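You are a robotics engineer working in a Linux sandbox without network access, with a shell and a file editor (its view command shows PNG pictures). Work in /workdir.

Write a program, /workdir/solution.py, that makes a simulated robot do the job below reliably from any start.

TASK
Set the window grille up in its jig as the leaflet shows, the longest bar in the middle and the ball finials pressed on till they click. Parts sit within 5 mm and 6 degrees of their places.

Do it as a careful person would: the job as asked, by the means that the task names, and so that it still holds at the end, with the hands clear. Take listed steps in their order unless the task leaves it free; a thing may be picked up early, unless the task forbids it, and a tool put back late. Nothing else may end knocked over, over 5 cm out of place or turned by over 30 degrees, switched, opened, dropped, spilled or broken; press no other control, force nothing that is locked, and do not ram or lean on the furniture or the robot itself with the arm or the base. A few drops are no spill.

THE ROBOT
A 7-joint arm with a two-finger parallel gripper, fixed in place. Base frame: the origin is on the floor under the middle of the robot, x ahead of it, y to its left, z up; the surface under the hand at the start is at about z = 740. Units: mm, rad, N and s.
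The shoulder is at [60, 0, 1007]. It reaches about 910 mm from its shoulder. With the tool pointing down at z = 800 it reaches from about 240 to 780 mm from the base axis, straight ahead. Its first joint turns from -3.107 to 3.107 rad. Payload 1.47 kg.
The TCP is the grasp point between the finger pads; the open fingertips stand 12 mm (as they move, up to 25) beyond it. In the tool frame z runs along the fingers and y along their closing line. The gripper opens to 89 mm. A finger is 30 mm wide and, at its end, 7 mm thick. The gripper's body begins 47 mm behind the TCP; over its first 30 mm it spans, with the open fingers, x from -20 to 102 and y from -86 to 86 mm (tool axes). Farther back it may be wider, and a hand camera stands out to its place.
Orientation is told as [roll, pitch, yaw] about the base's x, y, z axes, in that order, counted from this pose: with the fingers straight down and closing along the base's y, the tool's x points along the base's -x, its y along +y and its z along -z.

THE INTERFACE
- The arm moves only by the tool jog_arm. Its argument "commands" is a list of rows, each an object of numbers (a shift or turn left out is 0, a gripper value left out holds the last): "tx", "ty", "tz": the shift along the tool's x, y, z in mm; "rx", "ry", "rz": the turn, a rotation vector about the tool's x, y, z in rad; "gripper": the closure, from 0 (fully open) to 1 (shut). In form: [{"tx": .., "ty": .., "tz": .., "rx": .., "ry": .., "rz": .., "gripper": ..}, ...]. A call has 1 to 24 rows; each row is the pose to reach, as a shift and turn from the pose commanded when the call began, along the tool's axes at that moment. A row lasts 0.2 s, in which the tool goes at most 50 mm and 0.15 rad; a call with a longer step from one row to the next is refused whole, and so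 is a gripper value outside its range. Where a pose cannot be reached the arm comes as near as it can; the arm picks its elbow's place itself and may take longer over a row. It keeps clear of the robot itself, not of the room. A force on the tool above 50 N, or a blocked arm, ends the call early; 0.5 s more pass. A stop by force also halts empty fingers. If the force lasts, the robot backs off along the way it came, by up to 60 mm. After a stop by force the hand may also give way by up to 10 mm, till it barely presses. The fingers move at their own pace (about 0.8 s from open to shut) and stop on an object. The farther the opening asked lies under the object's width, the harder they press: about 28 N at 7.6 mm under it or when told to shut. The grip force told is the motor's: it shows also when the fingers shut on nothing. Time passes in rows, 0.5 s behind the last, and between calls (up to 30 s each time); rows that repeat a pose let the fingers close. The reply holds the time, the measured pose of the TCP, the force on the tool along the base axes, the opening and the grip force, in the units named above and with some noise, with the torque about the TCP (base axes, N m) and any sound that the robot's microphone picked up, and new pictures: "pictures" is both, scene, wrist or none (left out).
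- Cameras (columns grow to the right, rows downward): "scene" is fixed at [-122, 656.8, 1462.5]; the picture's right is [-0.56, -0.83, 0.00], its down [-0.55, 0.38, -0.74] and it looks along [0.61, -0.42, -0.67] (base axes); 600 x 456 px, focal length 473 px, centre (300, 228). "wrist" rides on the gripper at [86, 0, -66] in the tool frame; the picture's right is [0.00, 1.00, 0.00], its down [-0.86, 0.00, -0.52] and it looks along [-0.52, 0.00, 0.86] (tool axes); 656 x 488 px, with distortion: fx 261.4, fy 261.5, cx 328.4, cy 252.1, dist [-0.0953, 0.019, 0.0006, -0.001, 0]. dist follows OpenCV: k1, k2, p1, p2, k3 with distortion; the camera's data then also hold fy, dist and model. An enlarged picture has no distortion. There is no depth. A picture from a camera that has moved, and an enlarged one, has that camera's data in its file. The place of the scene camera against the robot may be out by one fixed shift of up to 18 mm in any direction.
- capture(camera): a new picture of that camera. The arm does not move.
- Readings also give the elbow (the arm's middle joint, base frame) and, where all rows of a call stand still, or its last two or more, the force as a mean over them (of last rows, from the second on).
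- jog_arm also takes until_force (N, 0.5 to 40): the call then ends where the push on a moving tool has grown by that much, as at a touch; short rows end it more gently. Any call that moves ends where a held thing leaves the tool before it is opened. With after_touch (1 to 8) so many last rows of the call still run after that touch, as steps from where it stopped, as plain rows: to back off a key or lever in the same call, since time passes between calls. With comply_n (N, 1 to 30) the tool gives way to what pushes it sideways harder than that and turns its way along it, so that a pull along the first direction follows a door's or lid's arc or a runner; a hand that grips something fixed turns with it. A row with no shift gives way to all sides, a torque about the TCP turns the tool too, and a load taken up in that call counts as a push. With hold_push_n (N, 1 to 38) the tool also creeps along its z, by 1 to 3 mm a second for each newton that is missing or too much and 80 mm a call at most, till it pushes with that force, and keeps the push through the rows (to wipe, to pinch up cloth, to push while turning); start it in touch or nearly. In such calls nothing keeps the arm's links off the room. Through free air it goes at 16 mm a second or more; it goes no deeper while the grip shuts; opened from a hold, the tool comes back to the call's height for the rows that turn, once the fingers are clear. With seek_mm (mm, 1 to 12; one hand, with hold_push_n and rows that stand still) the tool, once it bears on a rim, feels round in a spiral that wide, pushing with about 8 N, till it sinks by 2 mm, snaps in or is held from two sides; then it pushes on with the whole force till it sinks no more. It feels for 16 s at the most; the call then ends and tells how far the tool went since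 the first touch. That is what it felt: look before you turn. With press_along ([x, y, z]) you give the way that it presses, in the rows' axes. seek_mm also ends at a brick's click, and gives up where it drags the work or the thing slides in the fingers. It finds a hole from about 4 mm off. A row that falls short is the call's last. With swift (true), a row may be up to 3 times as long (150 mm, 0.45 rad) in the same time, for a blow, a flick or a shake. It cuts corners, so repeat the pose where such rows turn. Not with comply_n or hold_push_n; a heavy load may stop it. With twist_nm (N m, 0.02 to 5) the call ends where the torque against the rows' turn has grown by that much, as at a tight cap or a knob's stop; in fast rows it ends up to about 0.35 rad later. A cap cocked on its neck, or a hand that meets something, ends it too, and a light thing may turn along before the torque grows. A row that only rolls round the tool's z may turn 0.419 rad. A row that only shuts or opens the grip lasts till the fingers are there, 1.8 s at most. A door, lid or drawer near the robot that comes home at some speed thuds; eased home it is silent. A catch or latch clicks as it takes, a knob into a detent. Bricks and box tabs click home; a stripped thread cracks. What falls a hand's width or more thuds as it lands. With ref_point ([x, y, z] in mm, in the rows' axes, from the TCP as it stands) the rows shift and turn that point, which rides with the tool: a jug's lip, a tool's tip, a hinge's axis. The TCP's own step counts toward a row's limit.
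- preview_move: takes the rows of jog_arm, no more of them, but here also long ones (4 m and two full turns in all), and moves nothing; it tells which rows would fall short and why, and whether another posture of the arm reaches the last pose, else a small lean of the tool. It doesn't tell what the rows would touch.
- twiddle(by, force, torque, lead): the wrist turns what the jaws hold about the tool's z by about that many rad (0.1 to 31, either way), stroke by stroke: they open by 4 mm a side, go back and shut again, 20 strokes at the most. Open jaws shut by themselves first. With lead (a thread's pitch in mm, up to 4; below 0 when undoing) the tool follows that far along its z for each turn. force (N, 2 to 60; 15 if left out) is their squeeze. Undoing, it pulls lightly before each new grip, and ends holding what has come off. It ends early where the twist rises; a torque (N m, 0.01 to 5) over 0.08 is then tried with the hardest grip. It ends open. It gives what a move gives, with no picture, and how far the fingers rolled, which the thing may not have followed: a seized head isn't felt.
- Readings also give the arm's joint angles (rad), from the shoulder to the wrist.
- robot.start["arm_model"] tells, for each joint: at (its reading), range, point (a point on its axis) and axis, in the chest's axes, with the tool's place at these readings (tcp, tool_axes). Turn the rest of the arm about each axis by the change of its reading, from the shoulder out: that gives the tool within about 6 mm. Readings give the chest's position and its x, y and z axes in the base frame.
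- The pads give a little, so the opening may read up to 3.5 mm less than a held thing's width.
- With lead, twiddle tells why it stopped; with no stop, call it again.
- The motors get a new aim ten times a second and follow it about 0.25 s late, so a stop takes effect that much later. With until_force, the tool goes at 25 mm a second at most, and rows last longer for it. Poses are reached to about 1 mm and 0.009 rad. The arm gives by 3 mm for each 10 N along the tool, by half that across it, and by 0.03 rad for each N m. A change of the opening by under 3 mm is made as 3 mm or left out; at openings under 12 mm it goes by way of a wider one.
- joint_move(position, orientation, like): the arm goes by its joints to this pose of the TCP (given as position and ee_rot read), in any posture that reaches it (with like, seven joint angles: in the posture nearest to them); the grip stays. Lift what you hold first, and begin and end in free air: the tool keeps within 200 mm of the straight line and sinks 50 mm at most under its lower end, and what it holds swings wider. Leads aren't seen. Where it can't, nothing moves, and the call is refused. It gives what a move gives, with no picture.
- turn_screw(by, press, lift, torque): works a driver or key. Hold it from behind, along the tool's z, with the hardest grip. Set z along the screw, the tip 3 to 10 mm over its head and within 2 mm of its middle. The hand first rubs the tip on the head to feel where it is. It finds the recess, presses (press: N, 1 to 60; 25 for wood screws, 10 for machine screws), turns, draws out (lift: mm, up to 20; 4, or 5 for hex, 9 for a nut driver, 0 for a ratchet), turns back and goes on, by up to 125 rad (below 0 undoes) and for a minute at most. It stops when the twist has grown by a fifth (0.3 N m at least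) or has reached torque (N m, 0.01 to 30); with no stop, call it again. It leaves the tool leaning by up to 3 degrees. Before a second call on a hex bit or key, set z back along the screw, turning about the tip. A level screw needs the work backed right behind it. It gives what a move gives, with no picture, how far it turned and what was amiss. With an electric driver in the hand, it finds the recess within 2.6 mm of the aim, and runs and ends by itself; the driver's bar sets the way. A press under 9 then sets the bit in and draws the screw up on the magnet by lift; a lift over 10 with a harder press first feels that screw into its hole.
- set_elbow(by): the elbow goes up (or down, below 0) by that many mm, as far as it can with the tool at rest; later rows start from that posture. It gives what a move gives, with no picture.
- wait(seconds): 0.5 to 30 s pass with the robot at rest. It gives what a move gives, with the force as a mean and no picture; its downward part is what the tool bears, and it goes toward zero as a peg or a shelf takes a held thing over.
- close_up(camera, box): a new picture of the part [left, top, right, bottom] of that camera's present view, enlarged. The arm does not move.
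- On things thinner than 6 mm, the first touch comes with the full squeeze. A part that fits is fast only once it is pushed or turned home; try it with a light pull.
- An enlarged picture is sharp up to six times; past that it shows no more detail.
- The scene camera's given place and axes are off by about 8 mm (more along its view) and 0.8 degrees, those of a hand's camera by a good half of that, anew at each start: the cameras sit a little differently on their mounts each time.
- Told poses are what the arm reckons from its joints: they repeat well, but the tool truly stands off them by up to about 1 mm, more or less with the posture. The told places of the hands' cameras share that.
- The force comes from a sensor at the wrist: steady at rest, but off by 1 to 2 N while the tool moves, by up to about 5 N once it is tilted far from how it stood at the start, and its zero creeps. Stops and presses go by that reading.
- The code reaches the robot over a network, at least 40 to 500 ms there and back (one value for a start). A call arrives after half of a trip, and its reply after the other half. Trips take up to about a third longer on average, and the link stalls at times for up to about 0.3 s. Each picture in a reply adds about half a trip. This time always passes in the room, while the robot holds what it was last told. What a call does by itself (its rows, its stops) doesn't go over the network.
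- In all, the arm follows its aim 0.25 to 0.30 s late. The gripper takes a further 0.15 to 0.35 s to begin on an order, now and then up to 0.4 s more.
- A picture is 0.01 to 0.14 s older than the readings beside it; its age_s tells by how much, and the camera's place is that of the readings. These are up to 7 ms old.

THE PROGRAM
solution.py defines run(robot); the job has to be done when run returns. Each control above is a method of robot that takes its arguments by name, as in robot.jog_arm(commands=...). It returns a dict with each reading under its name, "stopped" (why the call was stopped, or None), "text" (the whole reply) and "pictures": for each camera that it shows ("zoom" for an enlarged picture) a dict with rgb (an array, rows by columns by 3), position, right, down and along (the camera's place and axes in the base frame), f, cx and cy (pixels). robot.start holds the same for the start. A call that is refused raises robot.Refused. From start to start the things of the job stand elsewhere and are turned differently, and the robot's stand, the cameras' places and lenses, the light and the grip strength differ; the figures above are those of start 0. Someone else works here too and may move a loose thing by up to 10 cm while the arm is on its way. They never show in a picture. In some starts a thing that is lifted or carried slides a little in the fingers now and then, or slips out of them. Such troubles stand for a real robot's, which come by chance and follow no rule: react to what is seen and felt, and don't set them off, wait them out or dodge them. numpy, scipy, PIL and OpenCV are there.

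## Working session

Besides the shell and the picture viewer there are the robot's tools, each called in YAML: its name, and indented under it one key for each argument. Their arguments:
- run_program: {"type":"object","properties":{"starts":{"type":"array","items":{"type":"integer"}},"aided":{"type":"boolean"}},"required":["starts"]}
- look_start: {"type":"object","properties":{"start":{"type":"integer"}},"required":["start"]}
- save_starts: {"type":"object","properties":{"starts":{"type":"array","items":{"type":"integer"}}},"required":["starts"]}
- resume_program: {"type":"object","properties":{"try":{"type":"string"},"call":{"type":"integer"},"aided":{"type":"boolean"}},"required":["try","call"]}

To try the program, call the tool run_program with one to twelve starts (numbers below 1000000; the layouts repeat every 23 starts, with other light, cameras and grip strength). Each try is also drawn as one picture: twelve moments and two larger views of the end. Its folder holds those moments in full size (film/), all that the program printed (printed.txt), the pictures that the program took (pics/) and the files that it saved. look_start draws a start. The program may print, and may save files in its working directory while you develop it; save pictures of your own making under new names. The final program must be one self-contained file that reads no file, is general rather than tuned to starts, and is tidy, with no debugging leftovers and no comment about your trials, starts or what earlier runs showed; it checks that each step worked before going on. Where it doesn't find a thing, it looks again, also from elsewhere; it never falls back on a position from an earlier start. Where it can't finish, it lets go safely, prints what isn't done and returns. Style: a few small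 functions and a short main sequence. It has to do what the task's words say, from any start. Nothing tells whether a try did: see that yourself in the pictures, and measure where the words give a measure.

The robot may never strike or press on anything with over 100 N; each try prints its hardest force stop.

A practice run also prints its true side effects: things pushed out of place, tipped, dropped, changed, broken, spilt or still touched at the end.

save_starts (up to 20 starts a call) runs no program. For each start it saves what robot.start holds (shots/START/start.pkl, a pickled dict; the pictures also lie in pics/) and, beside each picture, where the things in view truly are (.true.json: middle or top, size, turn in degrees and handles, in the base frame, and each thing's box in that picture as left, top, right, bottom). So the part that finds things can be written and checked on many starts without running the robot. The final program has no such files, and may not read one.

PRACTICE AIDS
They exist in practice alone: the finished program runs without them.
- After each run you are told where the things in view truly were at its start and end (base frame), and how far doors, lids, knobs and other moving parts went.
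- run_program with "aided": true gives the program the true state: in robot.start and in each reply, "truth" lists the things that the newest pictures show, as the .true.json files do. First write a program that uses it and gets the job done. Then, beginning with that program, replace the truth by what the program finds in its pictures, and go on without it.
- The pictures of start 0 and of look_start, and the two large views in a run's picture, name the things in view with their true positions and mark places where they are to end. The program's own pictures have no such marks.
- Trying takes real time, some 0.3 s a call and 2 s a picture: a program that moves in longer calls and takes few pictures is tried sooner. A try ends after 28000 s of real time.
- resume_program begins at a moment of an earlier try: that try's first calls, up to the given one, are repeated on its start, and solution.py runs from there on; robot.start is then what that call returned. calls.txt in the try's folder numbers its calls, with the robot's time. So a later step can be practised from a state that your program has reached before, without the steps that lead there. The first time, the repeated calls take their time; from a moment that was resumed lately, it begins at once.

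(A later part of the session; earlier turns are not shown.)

```bash
cd /workdir && cat src/d_vision.py src/e_spot.py
```

```text
# ---------------------------------------------------------------- pictures

CONTRAST = np.array([[0.4, 0.4, 0.2], [1.2, 0.0, -1.2]], 'f4').T


def lens(picture):
    return np.array([[picture['f'], 0, picture['cx'] - 0.5], [0, picture.get('fy', picture['f']), picture['cy'] - 0.5],
                     [0, 0, 1]])


def camera_pose(picture):
    return pose(matrix(rotvec(np.array([picture[axis] for axis in ('right', 'down', 'along')]).T)), picture['position'])


class View:
    """A picture of the wrist camera, rid of its distortion; mount is the camera's true pose against the told one."""

    def __init__(self, picture, tool, opening, mount=np.eye(4)):
        self.f, rgb = picture['f'], picture['rgb']
        self.K = lens(picture)
        if 'dist' in picture:
            self.K[:2, 2] *= 1.08
            maps = cv2.initUndistortRectifyMap(lens(picture), np.array(picture['dist']), None, self.K,
                                               (int(1.08 * rgb.shape[1]), int(1.08 * rgb.shape[0])), cv2.CV_32FC1)
            rgb = cv2.remap(rgb, *maps, cv2.INTER_CUBIC, borderMode=cv2.BORDER_REPLICATE)
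        self.rgb = cv2.GaussianBlur(rgb.astype('f4'), (0, 0), 0.7)
        self.told = camera_pose(picture)
        self.hand, self.T = (gripper(round(opening), False), tool), self.told @ mount

    @property
    def eye(self):
        return self.T[:3, 3]

    @property
    def tint(self):
        """Each pixel's warmth and yellowness."""
        return np.log(self.rgb + 4) @ np.array([[1, 0, -1], [-0.6, 1, -0.4]], 'f4').T

    def carried(self, tool):
        """The same picture as if the hand had taken it at this pose."""
        view = copy.copy(self)
        view.hand, view.T = (self.hand[0], tool), tool @ inverse(self.hand[1]) @ self.T
        return view

    def project(self, points):
        seen = apply(inverse(self.T), points) @ self.K.T
        return np.clip(seen[..., :2] / np.maximum(seen[..., 2:], 1e-3), -2e4, 2e4).astype('f4')

    def shows(self, points, border=4):
        pixels = self.project(points)
        return ((pixels > border) & (pixels < np.array(self.rgb.shape[1::-1]) - border)).all(-1)

    def remoteness(self, thing):
        """The distance to the thing, made greater as far as it is out of sight."""
        points = thing.points[:40]
        seen = self.shows(points) & ~hidden(points, self.eye, [self.hand])
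        return np.linalg.norm(points - self.eye, axis=1).mean() / (seen.mean() + 0.01)

    def onto(self, image, low, high, cell, z):
        """The image as it falls on a rectangle at the level z; rows run along x and columns along y."""
        plane = np.array([[0, cell, low[0]], [cell, 0, low[1]], [0, 0, z], [0, 0, 1]])
        size = [int((b - a) / cell) for a, b in zip(low, high)][::-1]
        return cv2.warpPerspective(image, self.K @ inverse(self.T)[:3] @ plane, size,
                                   flags=cv2.INTER_LINEAR | cv2.WARP_INVERSE_MAP)

    def floor_points(self, z):
        """Where each pixel's line of sight meets the level z."""
        way = grid(*map(np.arange, self.rgb.shape[:2]), [1])[:, [1, 0, 2]] @ (self.T[:3, :3] @ np.linalg.inv(self.K)).T
        return (self.eye + way * (self.eye[2] - z) / np.maximum(-way[:, 2:], 1e-3)).reshape(self.rgb.shape)

    def uncovered(self, things=()):
        """1 where the picture shows neither the hand nor one of these things."""
        mask = np.ones(self.rgb.shape[:2], 'f4')
        for shape, T in [self.hand] + [(thing.shape, thing.T) for thing in things]:
            for skin in shape.skins:
                points = apply(T, skin[::1 + len(skin) // 2000])
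                pixels = self.project(points[(points - self.eye) @ self.T[:3, 2] > 15])
                if len(pixels):
                    cv2.fillConvexPoly(mask, cv2.convexHull(pixels.round().astype('i4')), 0)
        return cv2.erode(mask, np.ones((3, 3)))

    def likeness(self, colour, wood):
        """From -1 to 1, how much each pixel has that colour; wood is the tint of the bench."""
        warm, yellow = (self.tint - wood).astype('f4').transpose(2, 0, 1)
        grey = self.rgb.mean(2) + 4
        woody = np.minimum(0.14 - np.abs(warm - 0.02), 0.002 * (grey - 30)) / 0.04
        steel = (-warm - 0.15) / 0.08
        if colour in ('black', 'iron'):
            dark = (np.log(cv2.medianBlur(grey.clip(0, 255).astype('u1'), 91) / grey) - 0.33) / 0.15
            value = dark + 0.5 if colour == 'black' else np.maximum(dark, np.minimum(steel, dark + 2.5))
        elif colour == 'paper':
            white = np.minimum((-warm - 0.1) / 0.05, (grey / np.median(np.r_[grey[woody > 0], 99]) - 1.15) / 0.1)
            value = cv2.morphologyEx(white, cv2.MORPH_CLOSE, np.ones((25, 25)))
        elif colour == 'pale':
            pale, bare = yellow + 0.01 * np.log(grey), (woody > 0) * self.uncovered()
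            around = cv2.blur(pale * bare, (121, 121)) / (cv2.blur(bare, (121, 121)) + 1e-6)
            value = cv2.GaussianBlur((pale - around) * bare, (0, 0), 1.2) / 0.025
        else:
            value = {'wood': woody, 'steel': steel, 'brass': (warm + 8 * yellow - 0.52) / 0.2}[colour]
        return np.clip(value, -1, 1).astype('f4')


def calibrate(views, wood, height):
    """The camera's mount and the bench's height that make the marks on the bench coincide in all views."""
    marks, pairs = [], []
    for view in views:
        sheet = (view.eye[:2] - 480, view.eye[:2] + 480, 1.5, height)
        bare = cv2.blur(view.likeness('wood', wood), (15, 15)) * cv2.erode(view.uncovered(), np.ones((41, 41))) > 0.7
        found, looks = cv2.SIFT_create(1200, contrastThreshold=0.008).detectAndCompute(
            view.onto(view.rgb.mean(2), *sheet).astype('u1'), view.onto(bare.astype('u1'), *sheet))
        if len(found) > 10:
            marks.append((view, np.array([[*sheet[0] + 1.5 * np.flip(f.pt), height] for f in found]), looks))
    for (a, at_a, looks_a), (b, at_b, looks_b) in itertools.combinations(marks, 2):
        best = cv2.BFMatcher().knnMatch(looks_a, looks_b, 2, mask=(cdist(at_a, at_b) < 40).astype('u1'))
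        pairs += [[(v.told, apply(inverse(v.T), p)) for v, p in ((a, at_a[m[0].queryIdx]), (b, at_b[m[0].trainIdx]))]
                  for m in best if len(m) == 2 and m[0].distance < min(0.7 * m[1].distance, 260)]
    if len(pairs) < 200:
        raise Trouble('too few marks on the bench to gauge the camera by')
    told, rays = (np.array([[end[k] for end in pair] for pair in pairs[::1 + len(pairs) // 4000]]) for k in (0, 1))

    def mismatch(x):
        T = told @ pose(matrix(x[3:6] / 200), x[:3])
        way = (T[..., :3, :3] @ rays[..., None])[..., 0]
        hit = T[..., :2, 3] + way[..., :2] * (height + x[6] - T[..., 2, 3:]) / way[..., 2:]
        return (hit[:, 0] - hit[:, 1]).ravel()

    x = np.zeros(7)
    for scale in (3, 0.6):
        x = least_squares(mismatch, x, loss='cauchy', f_scale=scale).x
    return pose(matrix(x[3:6] / 200), x[:3]), height + x[6]


# ---------------------------------------------------------------- fitting a thing's edges to pictures

def hidden(points, eye, solids):
    """Which of the points cannot be seen from the eye for one of the solids, given as (shape, pose)."""
    covered, shares = np.zeros(len(points), bool), np.linspace(0.02, 0.99, 30) ** 1.5
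    for shape, T in solids:
        start, way = apply(inverse(T), points), unit(eye - points) @ T[:3, :3] + 1e-9
        walls = (np.array([[shape.low], [shape.high]]) - start) / way
        near, far = walls.min(0).max(1).clip(1.2), walls.max(0).min(1).clip(None, np.linalg.norm(eye - points, axis=1))
        hit = (near < far) & ~covered
        if hit.any():
            steps = near[hit, None] + np.outer((far - near)[hit], shares)
            covered[hit] = shape.holds(start[hit, None] + way[hit, None] * steps[..., None]).any(1)
    return covered


def outline(thing, view, others, count=900):
    """Points on the edges of the thing that the view shows, and the directions across these edges."""
    rims, curves = (np.c_[apply(thing.T, e[:, :3]), e[:, 3:] @ thing.T[:3, :3].T] for e in thing.shape.edges)
    rims[:, 3:] = np.cross(rims[:, 3:], unit(rims[:, :3] - view.eye))
    grazed = np.abs((unit(curves[:, :3] - view.eye) * curves[:, 3:]).sum(1)) < 0.044
    edges = np.r_[rims[np.linalg.norm(rims[:, 3:], axis=1) > 0.15], curves[grazed]]
    edges = edges[view.shows(edges[:, :3])]
    points, across = np.hsplit(edges[::1 + len(edges) // count], 2)
    solids = [view.hand] + [(other.shape, other.T) for other in [thing, *others]]
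    seen = ~hidden(points + 0.08 * across, view.eye, solids)
    return points[seen], unit(across[seen])


def edge_profiles(view, points, across, reach):
    """The edges in the picture up to reach mm to either side of each point: their offsets and their clearness."""
    pixel = np.linalg.norm(points - view.eye, axis=1, keepdims=True) / view.f
    step = np.maximum(0.6 * pixel, reach / 24)
    along = np.cross(across, unit(points - view.eye)) * np.maximum(1.2 * pixel, 0.35)
    line = points[:, None] + (step * np.arange(-26, 27))[..., None] * across[:, None]
    colours = sum(cv2.remap(view.rgb, view.project(line + k * along[:, None]), None, cv2.INTER_LINEAR,
                            borderMode=cv2.BORDER_REPLICATE) for k in (-1, 0, 1)) / 3
    slope = np.linalg.norm((colours[:, 2:] - colours[:, :-2]) @ CONTRAST, axis=2)
    left, mid, right = slope[:, :-2], slope[:, 1:-1], slope[:, 2:]
    peak = (mid > left) & (mid >= right)
    offsets = np.arange(-24, 25) + peak * 0.5 * (right - left) / np.maximum(2 * mid - left - right, 1e-6)
    return offsets * step, peak * mid ** 2 / (mid ** 2 + (2 + 3 * np.median(slope)) ** 2), pixel


def align(thing, views, others, spread, frame, moved, reach, search):
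    """One linear step of a fit: the shift and turn in the frame that lay the edges on the pictures', and the match."""
    rows = []
    for view in views:
        points, across = outline(thing, view, others, 1200 // len(views))
        if len(points) > 15:
            levers = np.c_[across @ frame[:3, :3], np.cross(points - frame[:3, 3], across) @ frame[:3, :3]]
            rows.append((levers, *edge_profiles(view, points, across, reach)))
    if not rows:
        return np.zeros(6), 0.0
    J, offsets, clear, pixel = (np.concatenate(column) for column in zip(*rows))
    x, blur, scaled = np.zeros(6), np.hypot(reach / 7, pixel), J * spread
    telling = (scaled @ np.linalg.inv(scaled.T @ scaled + 0.003 * len(J) * np.eye(6)) * scaled).sum(1)
    say = 0.5 * telling / telling.sum() + 0.5 / len(J)
    if search:
        tries = np.random.default_rng(0).normal(size=(3000, 6)) * spread * np.linspace(0, 1.3, 3000)[:, None]
        bins = np.linspace(-reach, reach, 33)
        votes = np.array([(clear * np.exp(-0.5 * ((offsets - b) / blur) ** 2)).max(1) for b in bins])
        votes[[0, -1]] = votes.mean()
        cells = np.clip(tries @ J.T / reach * 16 + 16.5, 0, 32).astype(int)
        x = tries[np.argmax(votes[cells, np.arange(len(J))] @ say - 0.004 * ((tries / spread) ** 2).sum(1))]
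    for width in np.geomspace(reach / 5, 0.2, 10):
        weights = clear * np.exp(-0.5 * ((offsets - (J @ x)[:, None]) / np.hypot(width, 0.7 * pixel)) ** 2)
        total = weights.sum(1) + 1e-9
        trust = total / (total + 0.25) * 40 / len(J) / (0.15 + 0.3 * pixel[:, 0]) ** 2
        x = np.linalg.solve(J.T * trust @ J + np.diag(spread ** -2),
                            J.T * trust @ ((weights * offsets).sum(1) / total) - moved / spread ** 2)
    return x, weights.max(1) @ say


def fit(thing, views, others, shifts, turns, frame=None):
    """Moves the thing to where the views show it, by about these shifts (mm) and turns (degrees) in the frame.

    Returns how well its edges then match, from 0 to 1.
    """
    frame = shift(*thing.middle) if frame is None else frame
    spread, moved = np.r_[shifts, np.radians(turns)] + 1e-6, np.zeros(6)
    lever = np.linalg.norm(thing.points - frame[:3, 3], axis=1).max()
    wide = np.clip(2.2 * max(max(shifts), spread[3:].max() * lever), 2.5, 30)
    for reach, search in ((wide, True), (max(wide / 3, 2), wide > 9), (1.5, False)):
        x, match = align(thing, views, others, spread, frame, moved, reach, search)
        thing.T = frame @ pose(matrix(x[3:]), x[:3]) @ inverse(frame) @ thing.T
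        frame, moved = frame @ shift(*x[:3]), moved + x
    return match


# ---------------------------------------------------------------- spotting things in several pictures

class Hull:
    """How far the views agree that a colour fills the points of a region, from -1 to 1."""

    def __init__(self, views, weights, colour, wood, low, high, cell):
        self.views, self.region, self.images, self.levels = views, (low, high, cell), [], {}
        for view, weight in zip(views, weights):
            likeness = view.likeness(colour, wood)
            self.images.append(np.dstack([np.minimum(likeness, 1.5 * likeness) * weight, weight]).astype('f4'))

    def level(self, z):
        if z not in self.levels:
            total = sum(view.onto(image, *self.region, z) for view, image in zip(self.views, self.images))
            self.levels[z] = np.maximum(total[..., 0] / np.maximum(total[..., 1], 1), -1)
        return self.levels[z]


@functools.cache
def stencil(kind, rest):
    """Points in a thing and points around it as it rests on the bench, on a few levels."""
    T, gap = kind.rests[rest], 1.6 * kind.cell
    skin = apply(T, kind.shape.skin)
    low, high = skin.min(0), skin.max(0)
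    bottom = max(low[2], JIG_TOP * (high[2] > 100))
    heights = np.arange(3 * ((high[2] - 1) // 3), bottom, -3 * np.ceil((high[2] - bottom) / 24))
    points = grid(*(np.arange(low[k] - 2 * gap, high[k] + 2 * gap, kind.cell / 3) for k in (0, 1)),
                  np.r_[heights[0] + 9 * np.arange(1, 3), heights])
    points = np.random.default_rng(0).permutation(points)[:60000]
    solid = kind.shape.holds(apply(inverse(T), points))
    away = cKDTree(skin).query(points, distance_upper_bound=2 * gap)[0]
    return points[solid][:160], points[~solid & (away > gap) & (away < 2 * gap)][:160]


def spot(kind, hull, height, allowed):
    """Scores and poses for things of this kind, best first; allowed tells at which places they can be."""
    low, _, cell = hull.region
    found = []
    for rest, T in enumerate(kind.rests):
        inner, outer = stencil(kind, rest)
        points = np.r_[inner, outer]
        heights, storey = np.unique(points[:, 2], return_inverse=True)
        radii = np.linalg.norm(points[:, :2], axis=1)
        pad, core = int(radii.max() / cell) + 2, radii[:len(inner)].argmin()
        volume = np.pad([hull.level(height + z) for z in heights], ((0, 0), (pad, pad), (pad, pad)))
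        near = np.ones((2 * int(max(radii[core], kind.shape.size / 16) / cell + 1) + 1,) * 2)
        cells = np.argwhere(cv2.dilate(hull.level(height + inner[core, 2]), near) > 0.2)
        cells = cells[allowed(low + cells * cell)]
        starts = (cells + pad) @ [volume.shape[2], 1]
        yaws = np.linspace(0, 360, int(4 * radii.max() / cell), endpoint=False)
        scores = np.zeros((len(yaws), len(cells)), 'f4')
        for yaw, score in zip(yaws, scores):
            x, y, _ = np.round(apply(turn('z', yaw), points) / cell).astype(int).T
            steps = (storey * volume.shape[1] + x) * volume.shape[2] + y
            likely = volume.ravel()[steps[:20, None] + starts].mean(0) > 0.1
            values = volume.ravel()[steps[:, None] + starts[likely]]
            score[likely] = values[:len(inner)].mean(0) - values[len(inner):].clip(0).mean(0)
        found += [(score - 0.03 * rest, shift(*low + at * cell, height) @ turn('z', yaws[k]) @ T)
                  for score, k, at in zip(scores.max(0), scores.argmax(0), cells) if score > 0.1]
    return sorted(found, key=lambda entry: -entry[0])


def clash(a, b):
    """Whether two things would take up the same room."""
    if np.linalg.norm(a.place - b.place) > a.shape.size + b.shape.size:
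        return False
    points = apply(inverse(b.T), a.points[:200])
    margin = 2 * a.kind.cell
    return np.mean(b.shape.tree.query(points, distance_upper_bound=margin)[0] < margin) > 0.3


class Bench:
    """What is known of the workplace: the bench itself, and the things that are fixed, loose or mounted."""

    def __init__(self, views, height):
        sheet = ((250, -400), (700, 600), 6, height)
        tints = np.concatenate([v.onto(v.tint, *sheet)[v.onto(v.uncovered(), *sheet) > 0.99] for v in views])
        self.wood = np.median(tints[np.abs(tints - np.median(tints, 0))[:, 0] < 0.12], 0)
        self.mount, self.height = np.eye(4), height
        self.fixtures, self.loose, self.mounted, self.mistakes = [], [], [], []
        self.find_top(views)

    @property
    def things(self):
        return self.fixtures + self.loose + self.mounted

    def terrain(self, more=(), without=()):
        return Terrain([thing for thing in self.things + list(more) if thing not in without], self.height)

    def around(self, thing):
        return [other for other in self.things if other is not thing]

    def gauge(self, views):
        """Finds out how the camera sits on the hand and where exactly the bench's top is."""
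        self.mount, self.height = calibrate(views, self.wood, self.height)
        for view in views:
            view.T = view.told @ self.mount
        self.find_top(views)

    def find_top(self, views):
        """Maps how far each place lies inside the bench's edge."""
        weights = [view.uncovered() * self.sharpness(view) for view in views]
        hull = Hull(views, weights, 'wood', self.wood, MAP_LOW, MAP_HIGH, 5.0)
        wood = cv2.medianBlur((hull.level(self.height) > 0.15).astype('u1'), 7)
        wood = cv2.morphologyEx(wood, cv2.MORPH_OPEN, cv2.getStructuringElement(cv2.MORPH_ELLIPSE, (11, 11)))
        outlines = cv2.findContours(wood, cv2.RETR_EXTERNAL, cv2.CHAIN_APPROX_SIMPLE)[0]
        if not outlines:
            raise Trouble('no bench is to be seen')
        corners = cv2.boxPoints(cv2.minAreaRect(max(outlines, key=cv2.contourArea))).round().astype('i4')
        self.top = 5 * cv2.distanceTransform(cv2.fillConvexPoly(0 * wood, corners, 1), cv2.DIST_L2, 5)

    def sharpness(self, view):
        return np.minimum(500 ** 2 / ((view.floor_points(self.height) - view.eye) ** 2).sum(2), 1).astype('f4')

    def inset(self, places):
        cells = np.clip(np.round((places[..., :2] - MAP_LOW) / 5), 0, np.array(self.top.shape) - 1).astype(int)
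        return self.top[cells[..., 0], cells[..., 1]]

    def missing(self, kind):
        return STOCK[kind] - sum(thing.kind is kind for thing in self.things)

    def find(self, views):
        """Looks in the views for all that is missing."""
        cells = np.argwhere(self.top)
        low, high = MAP_LOW + 5 * cells.min(0), MAP_LOW + 5 * cells.max(0)
        anywhere = [self.sharpness(view) for view in views]
        on_top = [self.inset(view.floor_points(self.height)) > 5 for view in views]
        for colour, kinds in itertools.groupby(filter(self.missing, STOCK), lambda kind: kind.colour):
            known, kinds = [thing for thing in self.things if thing.kind.colour != 'pale'], list(kinds)
            weights = (view.uncovered(known) * sharp * (top | (colour == 'paper'))
                       for view, sharp, top in zip(views, anywhere, on_top))
            hull = Hull(views, weights, colour, self.wood, low, high, min(kind.cell for kind in kinds))
            for kind in kinds:
                (self.loose if kind.grips else self.fixtures).extend(self.best(kind, self.missing(kind), hull))
            del hull

    def best(self, kind, count, hull):
        """The likeliest things of one kind, told by their colour and then by their edges."""
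        taken = [thing for thing in self.things if (thing.kind.colour == 'pale') == (kind.colour == 'pale')]
        taken, rated = taken + [thing for thing in self.mistakes if thing.kind is kind], []
        for score, T in spot(kind, hull, self.height, lambda at: (self.inset(at) > 8) & (np.hypot(*at.T) < 1000)):
            thing = Thing(kind, T)
            if len(rated) == count + 2 or (score < 0.25 and kind.grips):
                break
            if not any(clash(thing, other) for other in taken):
                taken.append(Thing(kind, T))
                yaw = min(25, np.degrees(2.6 * kind.cell / kind.shape.size))
                views = sorted(hull.views, key=lambda view: view.remoteness(thing))[:5]
                match = fit(thing, views, self.things, (0.7 * kind.cell, 0.7 * kind.cell, 1.5), (0.5, 0.5, yaw))
                rated.append((score + match, thing))
                thing.note = (score, match)
        self.rated = sorted(rated, key=lambda entry: -entry[0])
        return [thing for _, thing in sorted(rated, key=lambda entry: -entry[0])[:count]]
```

```bash
cd /workdir && cat src/f_plan.py src/h_main.py hooks.py
```

```text
# ---------------------------------------------------------------- keeping clear of things

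class Terrain:
    """The heights of all that stands in the way, widened by margins of 1.5, 3, 6, 12 and 24 mm."""

    def __init__(self, things, height):
        tops, levels = np.zeros(((MAP_HIGH - MAP_LOW) / 1.5).astype(int), 'f4'), []
        self.height, self.last = height, np.array(tops.shape) - 1
        for thing in things:
            points = apply(thing.T, thing.shape.skin)
            np.maximum.at(tops, self.cells(points), points[:, 2].astype('f4'))
        for step in range(1, 17):
            tops = cv2.dilate(tops, cv2.getStructuringElement((cv2.MORPH_CROSS, cv2.MORPH_RECT)[step % 2], (3, 3)))
            if step in (1, 2, 4, 8, 16):
                levels.append(np.maximum(tops + 0.6 * step, height + 0.6))
        self.levels = np.dstack(levels)

    def cells(self, points):
        return tuple(np.moveaxis(np.clip(np.round((points[..., :2] - MAP_LOW) / 1.5), 0, self.last).astype(int), -1, 0))

    def depths(self, points):
        """How far each point lies under each of the levels."""
        return self.levels[self.cells(points)] - points[..., 2:]

    def headroom(self, points):
        """How far the points have to rise before they can travel, also over small parts that have strayed."""
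        return max(self.depths(points)[..., 3].max(), self.height + 55 - points[..., 2].min())

    def crowding(self, points):
        """How hemmed in the points are: infinitely, if they would hit something."""
        counts = (self.depths(points) > 0).sum(0)
        return np.inf if counts[0] else np.sqrt(counts[1:]) @ [0.5, 0.12, 0.04, 0.015]


class Pilot(Arm):
    """An arm that finds its own way; load holds points on the carried part, in the tool's frame."""

    def __init__(self, robot):
        super().__init__(robot)
        self.load, self.wrist = np.zeros((0, 3)), robot.start['pictures']['wrist']
        self.camera, self.luck = inverse(self.at) @ camera_pose(self.wrist), np.random.default_rng(0)

    @property
    def points(self):
        return np.r_[hand_points(round(self.opening), round(self.opening)), self.load]

    def apart(self, points):
        """Whether the points keep away from the robot's own column."""
        return np.linalg.norm(points[..., :2] - self.kin.shoulder[:2], axis=-1).min() > 110

    def links_free(self, q, terrain):
        around = np.array([[0, 0, -60], [40, 0, -40], [-40, 0, -40], [0, 40, -40], [0, -40, -40]])
        return terrain.depths(self.kin.links(q)[:, :, None] + around)[..., 4].max((1, 2)) < 0

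    def rate(self, poses, points, terrain, rise=0.0):
        """The posture for each pose of the tool, and the cost of getting there from rise mm above."""
        costs, highs, postures = np.full(len(poses), np.inf), np.array(poses), np.zeros((len(poses), 7))
        for k, (T, spots) in enumerate(zip(poses, itertools.cycle(points))):
            if T[2, 2] < -0.25 and self.apart(spots := apply(T, spots)):
                costs[k] = terrain.crowding(spots) + 1 + T[2, 2]
                highs[k, 2, 3] += max(rise, terrain.headroom(spots[::3]) + 12)
        free = np.isfinite(costs)
        if free.any():
            postures[free], strain = self.kin.solve(np.array(poses)[free])
            above, reached = self.kin.follow(highs[free], postures[free])
            reached &= self.links_free(postures[free], terrain)
            costs[free] += np.where(reached, np.maximum(strain, self.kin.strain(above)), np.inf)
        return postures, costs

    def passable(self, a, b, terrain):
        """Whether the arm can go by its joints from one posture to the other."""
        for step in (0.2, 0.02):
            postures = np.linspace(a, b, int(np.abs(a - b).max() / step) + 2)
            points = apply(self.kin.forward(postures)[0], self.points[::3])
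            if terrain.headroom(points) > 0 or not self.apart(points) or not self.links_free(postures, terrain).all():
                return False
        return True

    def exits(self, T, q, terrain, winding):
        """Ways out of a pose, as the pose straight above it to begin with and the postures to go through from there."""
        least = max(terrain.headroom(apply(T, self.points)) + 12, 0)
        poses = np.array([shift(z=least + more) @ T for more in (0, 50, 110, 180)])
        postures, reached = self.kin.follow(poses, np.tile(q, (len(poses), 1)))
        exits = [(T, [q]) for T, q in zip(poses[reached], postures[reached])] or [(T, [q])]
        if winding:
            T, (q,) = exits[-1]
            inward = unit((self.kin.shoulder - T[:3, 3]) * [1, 1, 0])
            goals = np.array([shift(*UP * up + inward * pull) @ T for up in (0, 50, 120, 200, 300)
                              for pull in (0, 80, 200, -100)])
            postures, reached = self.kin.follow(goals, np.tile(q, (len(goals), 1)), 8, 10)
            others = np.clip(q + self.luck.normal(0, 0.35, (40, 7)), self.kin.low, self.kin.high)
            others = others[self.kin.forward(others)[0][:, 2, 3] > T[2, 3] + 40]
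            exits += [(T, [q, via]) for via in np.r_[postures[reached], others] if self.passable(q, via, terrain)]
        return exits

    def routes(self, T, q, terrain):
        """Free ways to the pose, as the pose to rise to and the postures to go through, the short ones first."""
        for winding in (False, True):
            ways = itertools.product(self.exits(self.aim, self.q, terrain, winding), self.exits(T, q, terrain, winding))
            for (leave, out), (_, back) in sorted(ways, key=lambda way: np.linalg.norm(
                    np.diff([self.q, *way[0][1], *way[1][1][::-1], q], axis=0), axis=1).sum()):
                if self.passable(out[-1], back[-1], terrain):
                    yield leave, out[1:] + back[::-1]

    def slide(self, T, speed):
        if np.abs(self.aim - T).max() > 0.02 and not self.jog(T, speed):
            raise Trouble('the hand was stopped on its way')

    def rise(self, terrain):
        """Lifts the tool straight up until it is clear of everything."""
        lift = terrain.headroom(apply(self.at, self.points)) + 12
        self.slide(shift(z=lift * (lift > 5)) @ self.aim, 100)

    def go(self, T, q, terrain):
        """Takes the tool to a pose, in a posture like q, over the top of all that is in between."""
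        for leave, postures in self.routes(T, q, terrain):
            if leave[2, 3] > self.aim[2, 3] + 3:
                self.slide(leave, 100)
            for posture in postures:
                if np.abs(posture - self.q).max() > 0.015:
                    self.swing(posture)
            return self.slide(T, 80)
        raise Trouble('there is no free way for the arm')

    def settle(self, T):
        """Nudges the tool until it is measured at this pose."""
        for _ in range(2):
            if not self.jog(T @ inverse(self.at) @ self.aim, 40, rest=1):
                raise Trouble('the hand was stopped on its way')

    def face(self, point, sight, distance, terrain):
        """Brings the camera to look at a point from about that far, as nearly along sight as it can."""
        poses = np.array([hand(yaw, tilt) for yaw in range(0, 360, 15) for tilt in range(-45, 61, 15)] * 3)
        cameras, extra = poses @ self.camera, np.repeat([0, 50, 120], len(poses) // 3)
        sights = cameras[:, :3, :3] @ unit(np.array([0, -0.15, 1]))
        poses[:, :3, 3] = point - sights * (distance + extra[:, None]) - cameras[:, :3, 3]
        wishes = 6 * np.linalg.norm(sights - unit(sight), axis=1) + extra / 80
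        best = wishes.argsort()[:120]
        postures, costs = self.rate(poses[best], [np.r_[self.points[::2], self.points[::6] + [0, 0, 20]]], terrain)
        k = np.argmin(costs + wishes[best])
        if not np.isfinite(costs[k]):
            raise Trouble('there is nowhere to look from')
        self.go(poses[best][k], postures[k], terrain)

    def view(self, mount=np.eye(4), points=None):
        """A picture of the wrist camera, enlarged round the points if there are any."""
        self.pause()
        if points is None:
            return View(self.robot.capture(camera='wrist')['pictures']['wrist'], self.at, self.opening, mount)
        seen = apply(inverse(self.at @ self.camera @ mount), points)
        seen = np.c_[np.clip(seen[:, :2] / seen[:, 2:].clip(1), -1.4, 1.4), np.ones(len(seen))]
        pixels = cv2.projectPoints(seen, np.zeros(3), np.zeros(3), lens(self.wrist), np.array(self.wrist['dist']))[0][:, 0]
        size = np.array(self.wrist['rgb'].shape[1::-1])
        half = size / 2 * np.clip(((np.ptp(pixels, axis=0) + 40) / size).max(), 0.17, 0.8)
        middle = np.clip((pixels.min(0) + pixels.max(0)) / 2, half, size - half)
        box = np.r_[middle - half, middle + half].round().astype(int).tolist()
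        return View(self.robot.close_up(camera='wrist', box=box)['pictures']['zoom'], self.at, self.opening, mount)


# ---------------------------------------------------------------- the job

def build(fitter):
    """The leaflet's steps, in their order."""
    fitter.take_stock()
    jig = fitter.stock(JIG)[0]
    base = fitter.install(Seat(RAIL, shift(z=JIG_TOP + 4), jig))
    bars = {}
    for k, kind in ((0, SHORT_BAR), (4, SHORT_BAR), (1, MEDIUM_BAR), (3, MEDIUM_BAR), (2, LONG_BAR)):
        top = SOCKET_FLOOR - kind.shape.low[2]
        bars[k] = fitter.install(Seat(kind, shift(STATIONS[k], 0, top - JIG_TOP - 4), base))
    for k in (0, 2, 4):
        fitter.install(Seat(SLEEVE, shift(z=bars[k].shape.low[2] - SOCKET_FLOOR + JIG_TOP + 38), bars[k]))
    middle = fitter.install(Seat(RAIL, base.T @ shift(z=68), drop=55))
    for x in STATIONS[:4] + PITCH / 2:
        fitter.install(Seat(RING, shift(x, 0, 27) @ turn('x', 90), middle))
    fitter.install(Seat(RAIL, base.T @ shift(z=122), drop=15))
    for k in (0, 4, 1, 3, 2):
        fitter.install(Seat(FINIAL, shift(z=12), bars[k]))


def run(robot):
    fitter = Fitter(robot)
    try:
        build(fitter)
    except Trouble as trouble:
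        mounted = [thing.kind for thing in fitter.bench.mounted] if fitter.bench else []
        left = [f'{count - mounted.count(kind)} x {kind.name}' for kind, count in STOCK.items()
                if kind.grips and mounted.count(kind) < count]
        print(f'Stopped, as {trouble}. Not mounted: {", ".join(left)}.')


# ---- development hooks (not part of the final program)
import os, pickle, time, traceback
os.makedirs('dev', exist_ok=True)
_log = open('dev/log.txt', 'w', buffering=1); _S = dict(t=0, n=0, pic=0, truth=None, depth=0, calls=0, fitter=None, quiet=0)
np.set_printoptions(suppress=True, precision=1, linewidth=200)
def L(*a): print(f"{_S['calls']:4d} {_S['t']:6.0f} {time.process_time():4.0f}", ' ' * _S['depth'], *a, file=_log)
def _rel(T):
    f = _S['fitter']; j = [t for t in f.bench.fixtures if t.kind is JIG] if f and f.bench else []
    return inverse(j[0].T) @ T if j else T
def _p(T): return str(_rel(T)[:3, 3])
def _draw(view, things, others):
    im = np.clip(view.rgb, 0, 255).astype('u1')
    for t in things:
        P, _ = outline(t, view, [o for o in others if o is not t], 500)
        for p in (view.project(P) if len(P) else []): cv2.circle(im, (int(round(p[0] * 16)), int(round(p[1] * 16))), 8, (0, 255, 0), -1, cv2.LINE_AA, 4)
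    return im
class _Spy:
    def __init__(s, robot): s.r = robot; s.start = robot.start; s.Refused = robot.Refused
    def __getattr__(s, name):
        def call(**k):
            try: r = getattr(s.r, name)(**k)
            except s.Refused as e: L('REFUSED', name, e); raise
            _S['calls'] += 1; _S['t'] = r.get('t', _S['t'])
            if r.get('truth'): _S['truth'] = r['truth']
            if r.get('stopped') or 'heard' in r['text'] or 'out of reach' in r['text']:
                L('  ~', name, str(r.get('stopped')).replace('stopped in ', '').replace('the force on the tool ', 'F ')[:24], *[x[:60] for x in r['text'].split('\n') if 'heard' in x or 'reach' in x], 'z', r['position'][2], 'F', r['force'], 'op', r['opening'])
            return r
        return call
def _err(thing):
    tr = [(np.subtract(thing.middle, u['centre']), u) for u in _S['truth'] or [] if thing.kind.name.replace(' bar', '') in u['name']]
    if not tr: return ''
    e, u = min(tr, key=lambda x: np.linalg.norm(x[0]))
    return f"e={e} tilt {u.get('tilt')}" if np.linalg.norm(e) < 25 else ''
_fit = fit
def fit(thing, views, others, shifts, turns, frame=None):
    T0 = thing.T; m = _fit(thing, views, others, shifts, turns, frame); axes = np.eye(3)
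    if _S['quiet']: _S.get('ms', []).append(m); return m
    _S['n'] += 1; d = axes.T @ (thing.place - T0[:3, 3]); r = np.degrees(axes.T @ rotvec(thing.T[:3, :3] @ T0[:3, :3].T))
    if shifts[0] != 3:
        L(f"fit#{_S['n']} {thing.kind.name} m={m:.2f} d={d} r={r}", _err(thing))
        cv2.imwrite(f"dev/f{_S['n']:04d}.jpg", np.hstack([_draw(v, [thing], others) for v in views[-2:]])[..., ::-1])
    pickle.dump(dict(kind=thing.kind.name, T0=T0, T=thing.T, views=[v.id for v in views], others=[(o.kind.name, o.T) for o in others], shifts=shifts, turns=turns, frame=frame, m=m, truth=_S['truth']), open(f"dev/f{_S['n']:04d}.pkl", 'wb'))
    return m
_vi = View.__init__
def _view(self, picture, tool, opening, mount=np.eye(4)):
    _vi(self, picture, tool, opening, mount); _S['pic'] += 1; self.id = _S['pic']
    pickle.dump((dict(picture, rgb=cv2.imencode('.jpg', picture['rgb'], [1, 97])[1]), tool, opening, mount), open(f'dev/v{self.id:04d}.pkl', 'wb'))
View.__init__ = _view
def _wrap(cls, name, before=None, after=None, quiet=0):
    old = getattr(cls, name)
    def new(self, *a, **k):
        if before: L(name, before(self, *a, **k))
        _S['depth'] += 1; _S['quiet'] += quiet
        try: r = old(self, *a, **k)
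        except Trouble as e: L('TROUBLE in', name, e); raise
        finally: _S['depth'] -= 1; _S['quiet'] -= quiet
        if after: L(name, '->', after(self, r))
        return r
    setattr(cls, name, new)
def _hand(T): T = _rel(T); return f'{T[:3,3]} yaw {heading(np.cross(UP, T[:3,1])):.0f} tilt {np.degrees(np.arcsin(T[2,0])):.0f}'
def _state(f): 
    b = f.bench; return dict(wood=b.wood, mount=b.mount, height=b.height, top=b.top.astype('f2'), q=f.arm.q, **{n: [(t.kind.name, t.T, t.examined) for t in getattr(b, n)] for n in ('fixtures', 'loose', 'mounted')})
def _save(f, seat):
    pickle.dump(_state(f), open(f"dev/s{_S['calls']:04d}.pkl", 'wb')); return f'==== {seat.kind.name} {_p(seat.T)}'
_wrap(Bench, 'best', None, lambda b, r: ' '.join(f'{t.kind.name} {t.note[0]:.2f}/{t.note[1]:.2f} {t.middle.round()}' for _, t in b.rated[:len(r) + 1]), 1)
_wrap(Fitter, 'survey', lambda f: _count('survey'))
_wrap(Fitter, 'install', _save)
_wrap(Fitter, 'examine', lambda f, t: f'{t.kind.name} {_p(t.T)}', lambda f, r: r)
_wrap(Fitter, 'plans', None, lambda f, r: f'{len(r)} best {r[0][0]:.1f} held {r[0][2].held[:3,3]}' if r else 'none')
_wrap(Fitter, 'take', lambda f, t, h, T, q: f'{t.kind.name} {_hand(T)}', lambda f, r: f'op {f.arm.opening} held {f.hold.held[:3,3]}')
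_wrap(Fitter, 'put', lambda f, s: '')
_wrap(Fitter, 'lower', lambda f, T, e: _hand(T), lambda f, r: f'{r} {_p(f.arm.at)} F {f.arm.force}')
_wrap(Fitter, 'press', None, lambda f, r: r)
_wrap(Fitter, 'set_down', lambda f: '')
_wrap(Fitter, 'sits', lambda f, t, s: '', lambda f, r: r)
class _Stop(Exception): pass
_CFG = eval(open('/workdir/dev.cfg').read())
def _count(name):
    _S[name] = _S.get(name, 0) + 1
    if _S[name] > _CFG[name]: raise _Stop(name)
    return ''
_wrap(Fitter, 'recover', lambda f: _count('recover'))
def _chk(f, *v):
    _S['h0'] = f.hold.held; _S['ms'] = []; _S['n'] += 1
    pickle.dump(dict(kind=f.part.kind.name, T0=f.arm.at @ f.hold.held, at=f.arm.at, views=[x.id for x in v], others=[], truth=_S['truth']), open(f"dev/f{_S['n']:04d}.pkl", 'wb'))
_ch = Fitter.check_hold
def _check(f, *v):
    _chk(f, *v); _S['quiet'] += 1
    try: _ch(f, *v)
    finally:
        _S['quiet'] -= 1; h0, h = _S['h0'], inverse(f.arm.at) @ f.part.T
        L(f"hold#{_S['n']} m={'/'.join(f'{m*100:.0f}' for m in _S['ms'])} d={(h - h0)[:3, 3]} r={np.degrees(rotvec(h[:3, :3] @ h0[:3, :3].T))} op={f.arm.opening}", _err(f.part))
        cv2.imwrite(f"dev/f{_S['n']:04d}.jpg", np.hstack([_draw(x.carried(f.arm.at), [f.part], []) for x in v])[..., ::-1])
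Fitter.check_hold = _check
_fi = Fitter.__init__
def _init(self, robot): _fi(self, robot); _S['fitter'] = self
Fitter.__init__ = _init
_run = run
def _resume(robot):
    d, n = open('/workdir/resume.txt').read().split(); d = f'/workdir/runs/{d}/dev'; n = int(n)
    st, b = pickle.load(open(f'{d}/start.pkl', 'rb')), pickle.load(open(f'{d}/s{n:04d}.pkl', 'rb')); _S['calls'] = n
    now = dict(robot.start); robot.start = st; K = {k.name: k for k in STOCK}
    def init(self, r):
        _init(self, r); self.arm.read(now); self.arm.aim = self.arm.at
        B = self.bench = Bench.__new__(Bench); B.mistakes = []
        B.wood, B.mount, B.height, B.top = b['wood'], b['mount'], b['height'], b['top'].astype('f4')
        for name in ('fixtures', 'loose', 'mounted'):
            setattr(B, name, [Thing(K[k], T) for k, T, _ in b[name]])
            for t, (_, _, e) in zip(getattr(B, name), b[name]): t.examined = e
        done = list(B.mounted); inst = self.install
        self.take_stock = lambda: None
        self.install = lambda seat: done.pop(0) if done else inst(seat)
    Fitter.__init__ = init
def run(robot):
    cv2.setNumThreads(1)
    if robot.start['t'] > 1: _resume(robot)
    pickle.dump({k: v for k, v in robot.start.items()}, open('dev/start.pkl', 'wb'))
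    try: _run(_Spy(robot))
    except _Stop as e: L('STOP', e)
    except Exception: L(traceback.format_exc()); print('CRASH', traceback.format_exc()[-300:])
    import resource; L('end', resource.getrusage(0).ru_maxrss // 1000, 'MB')
```

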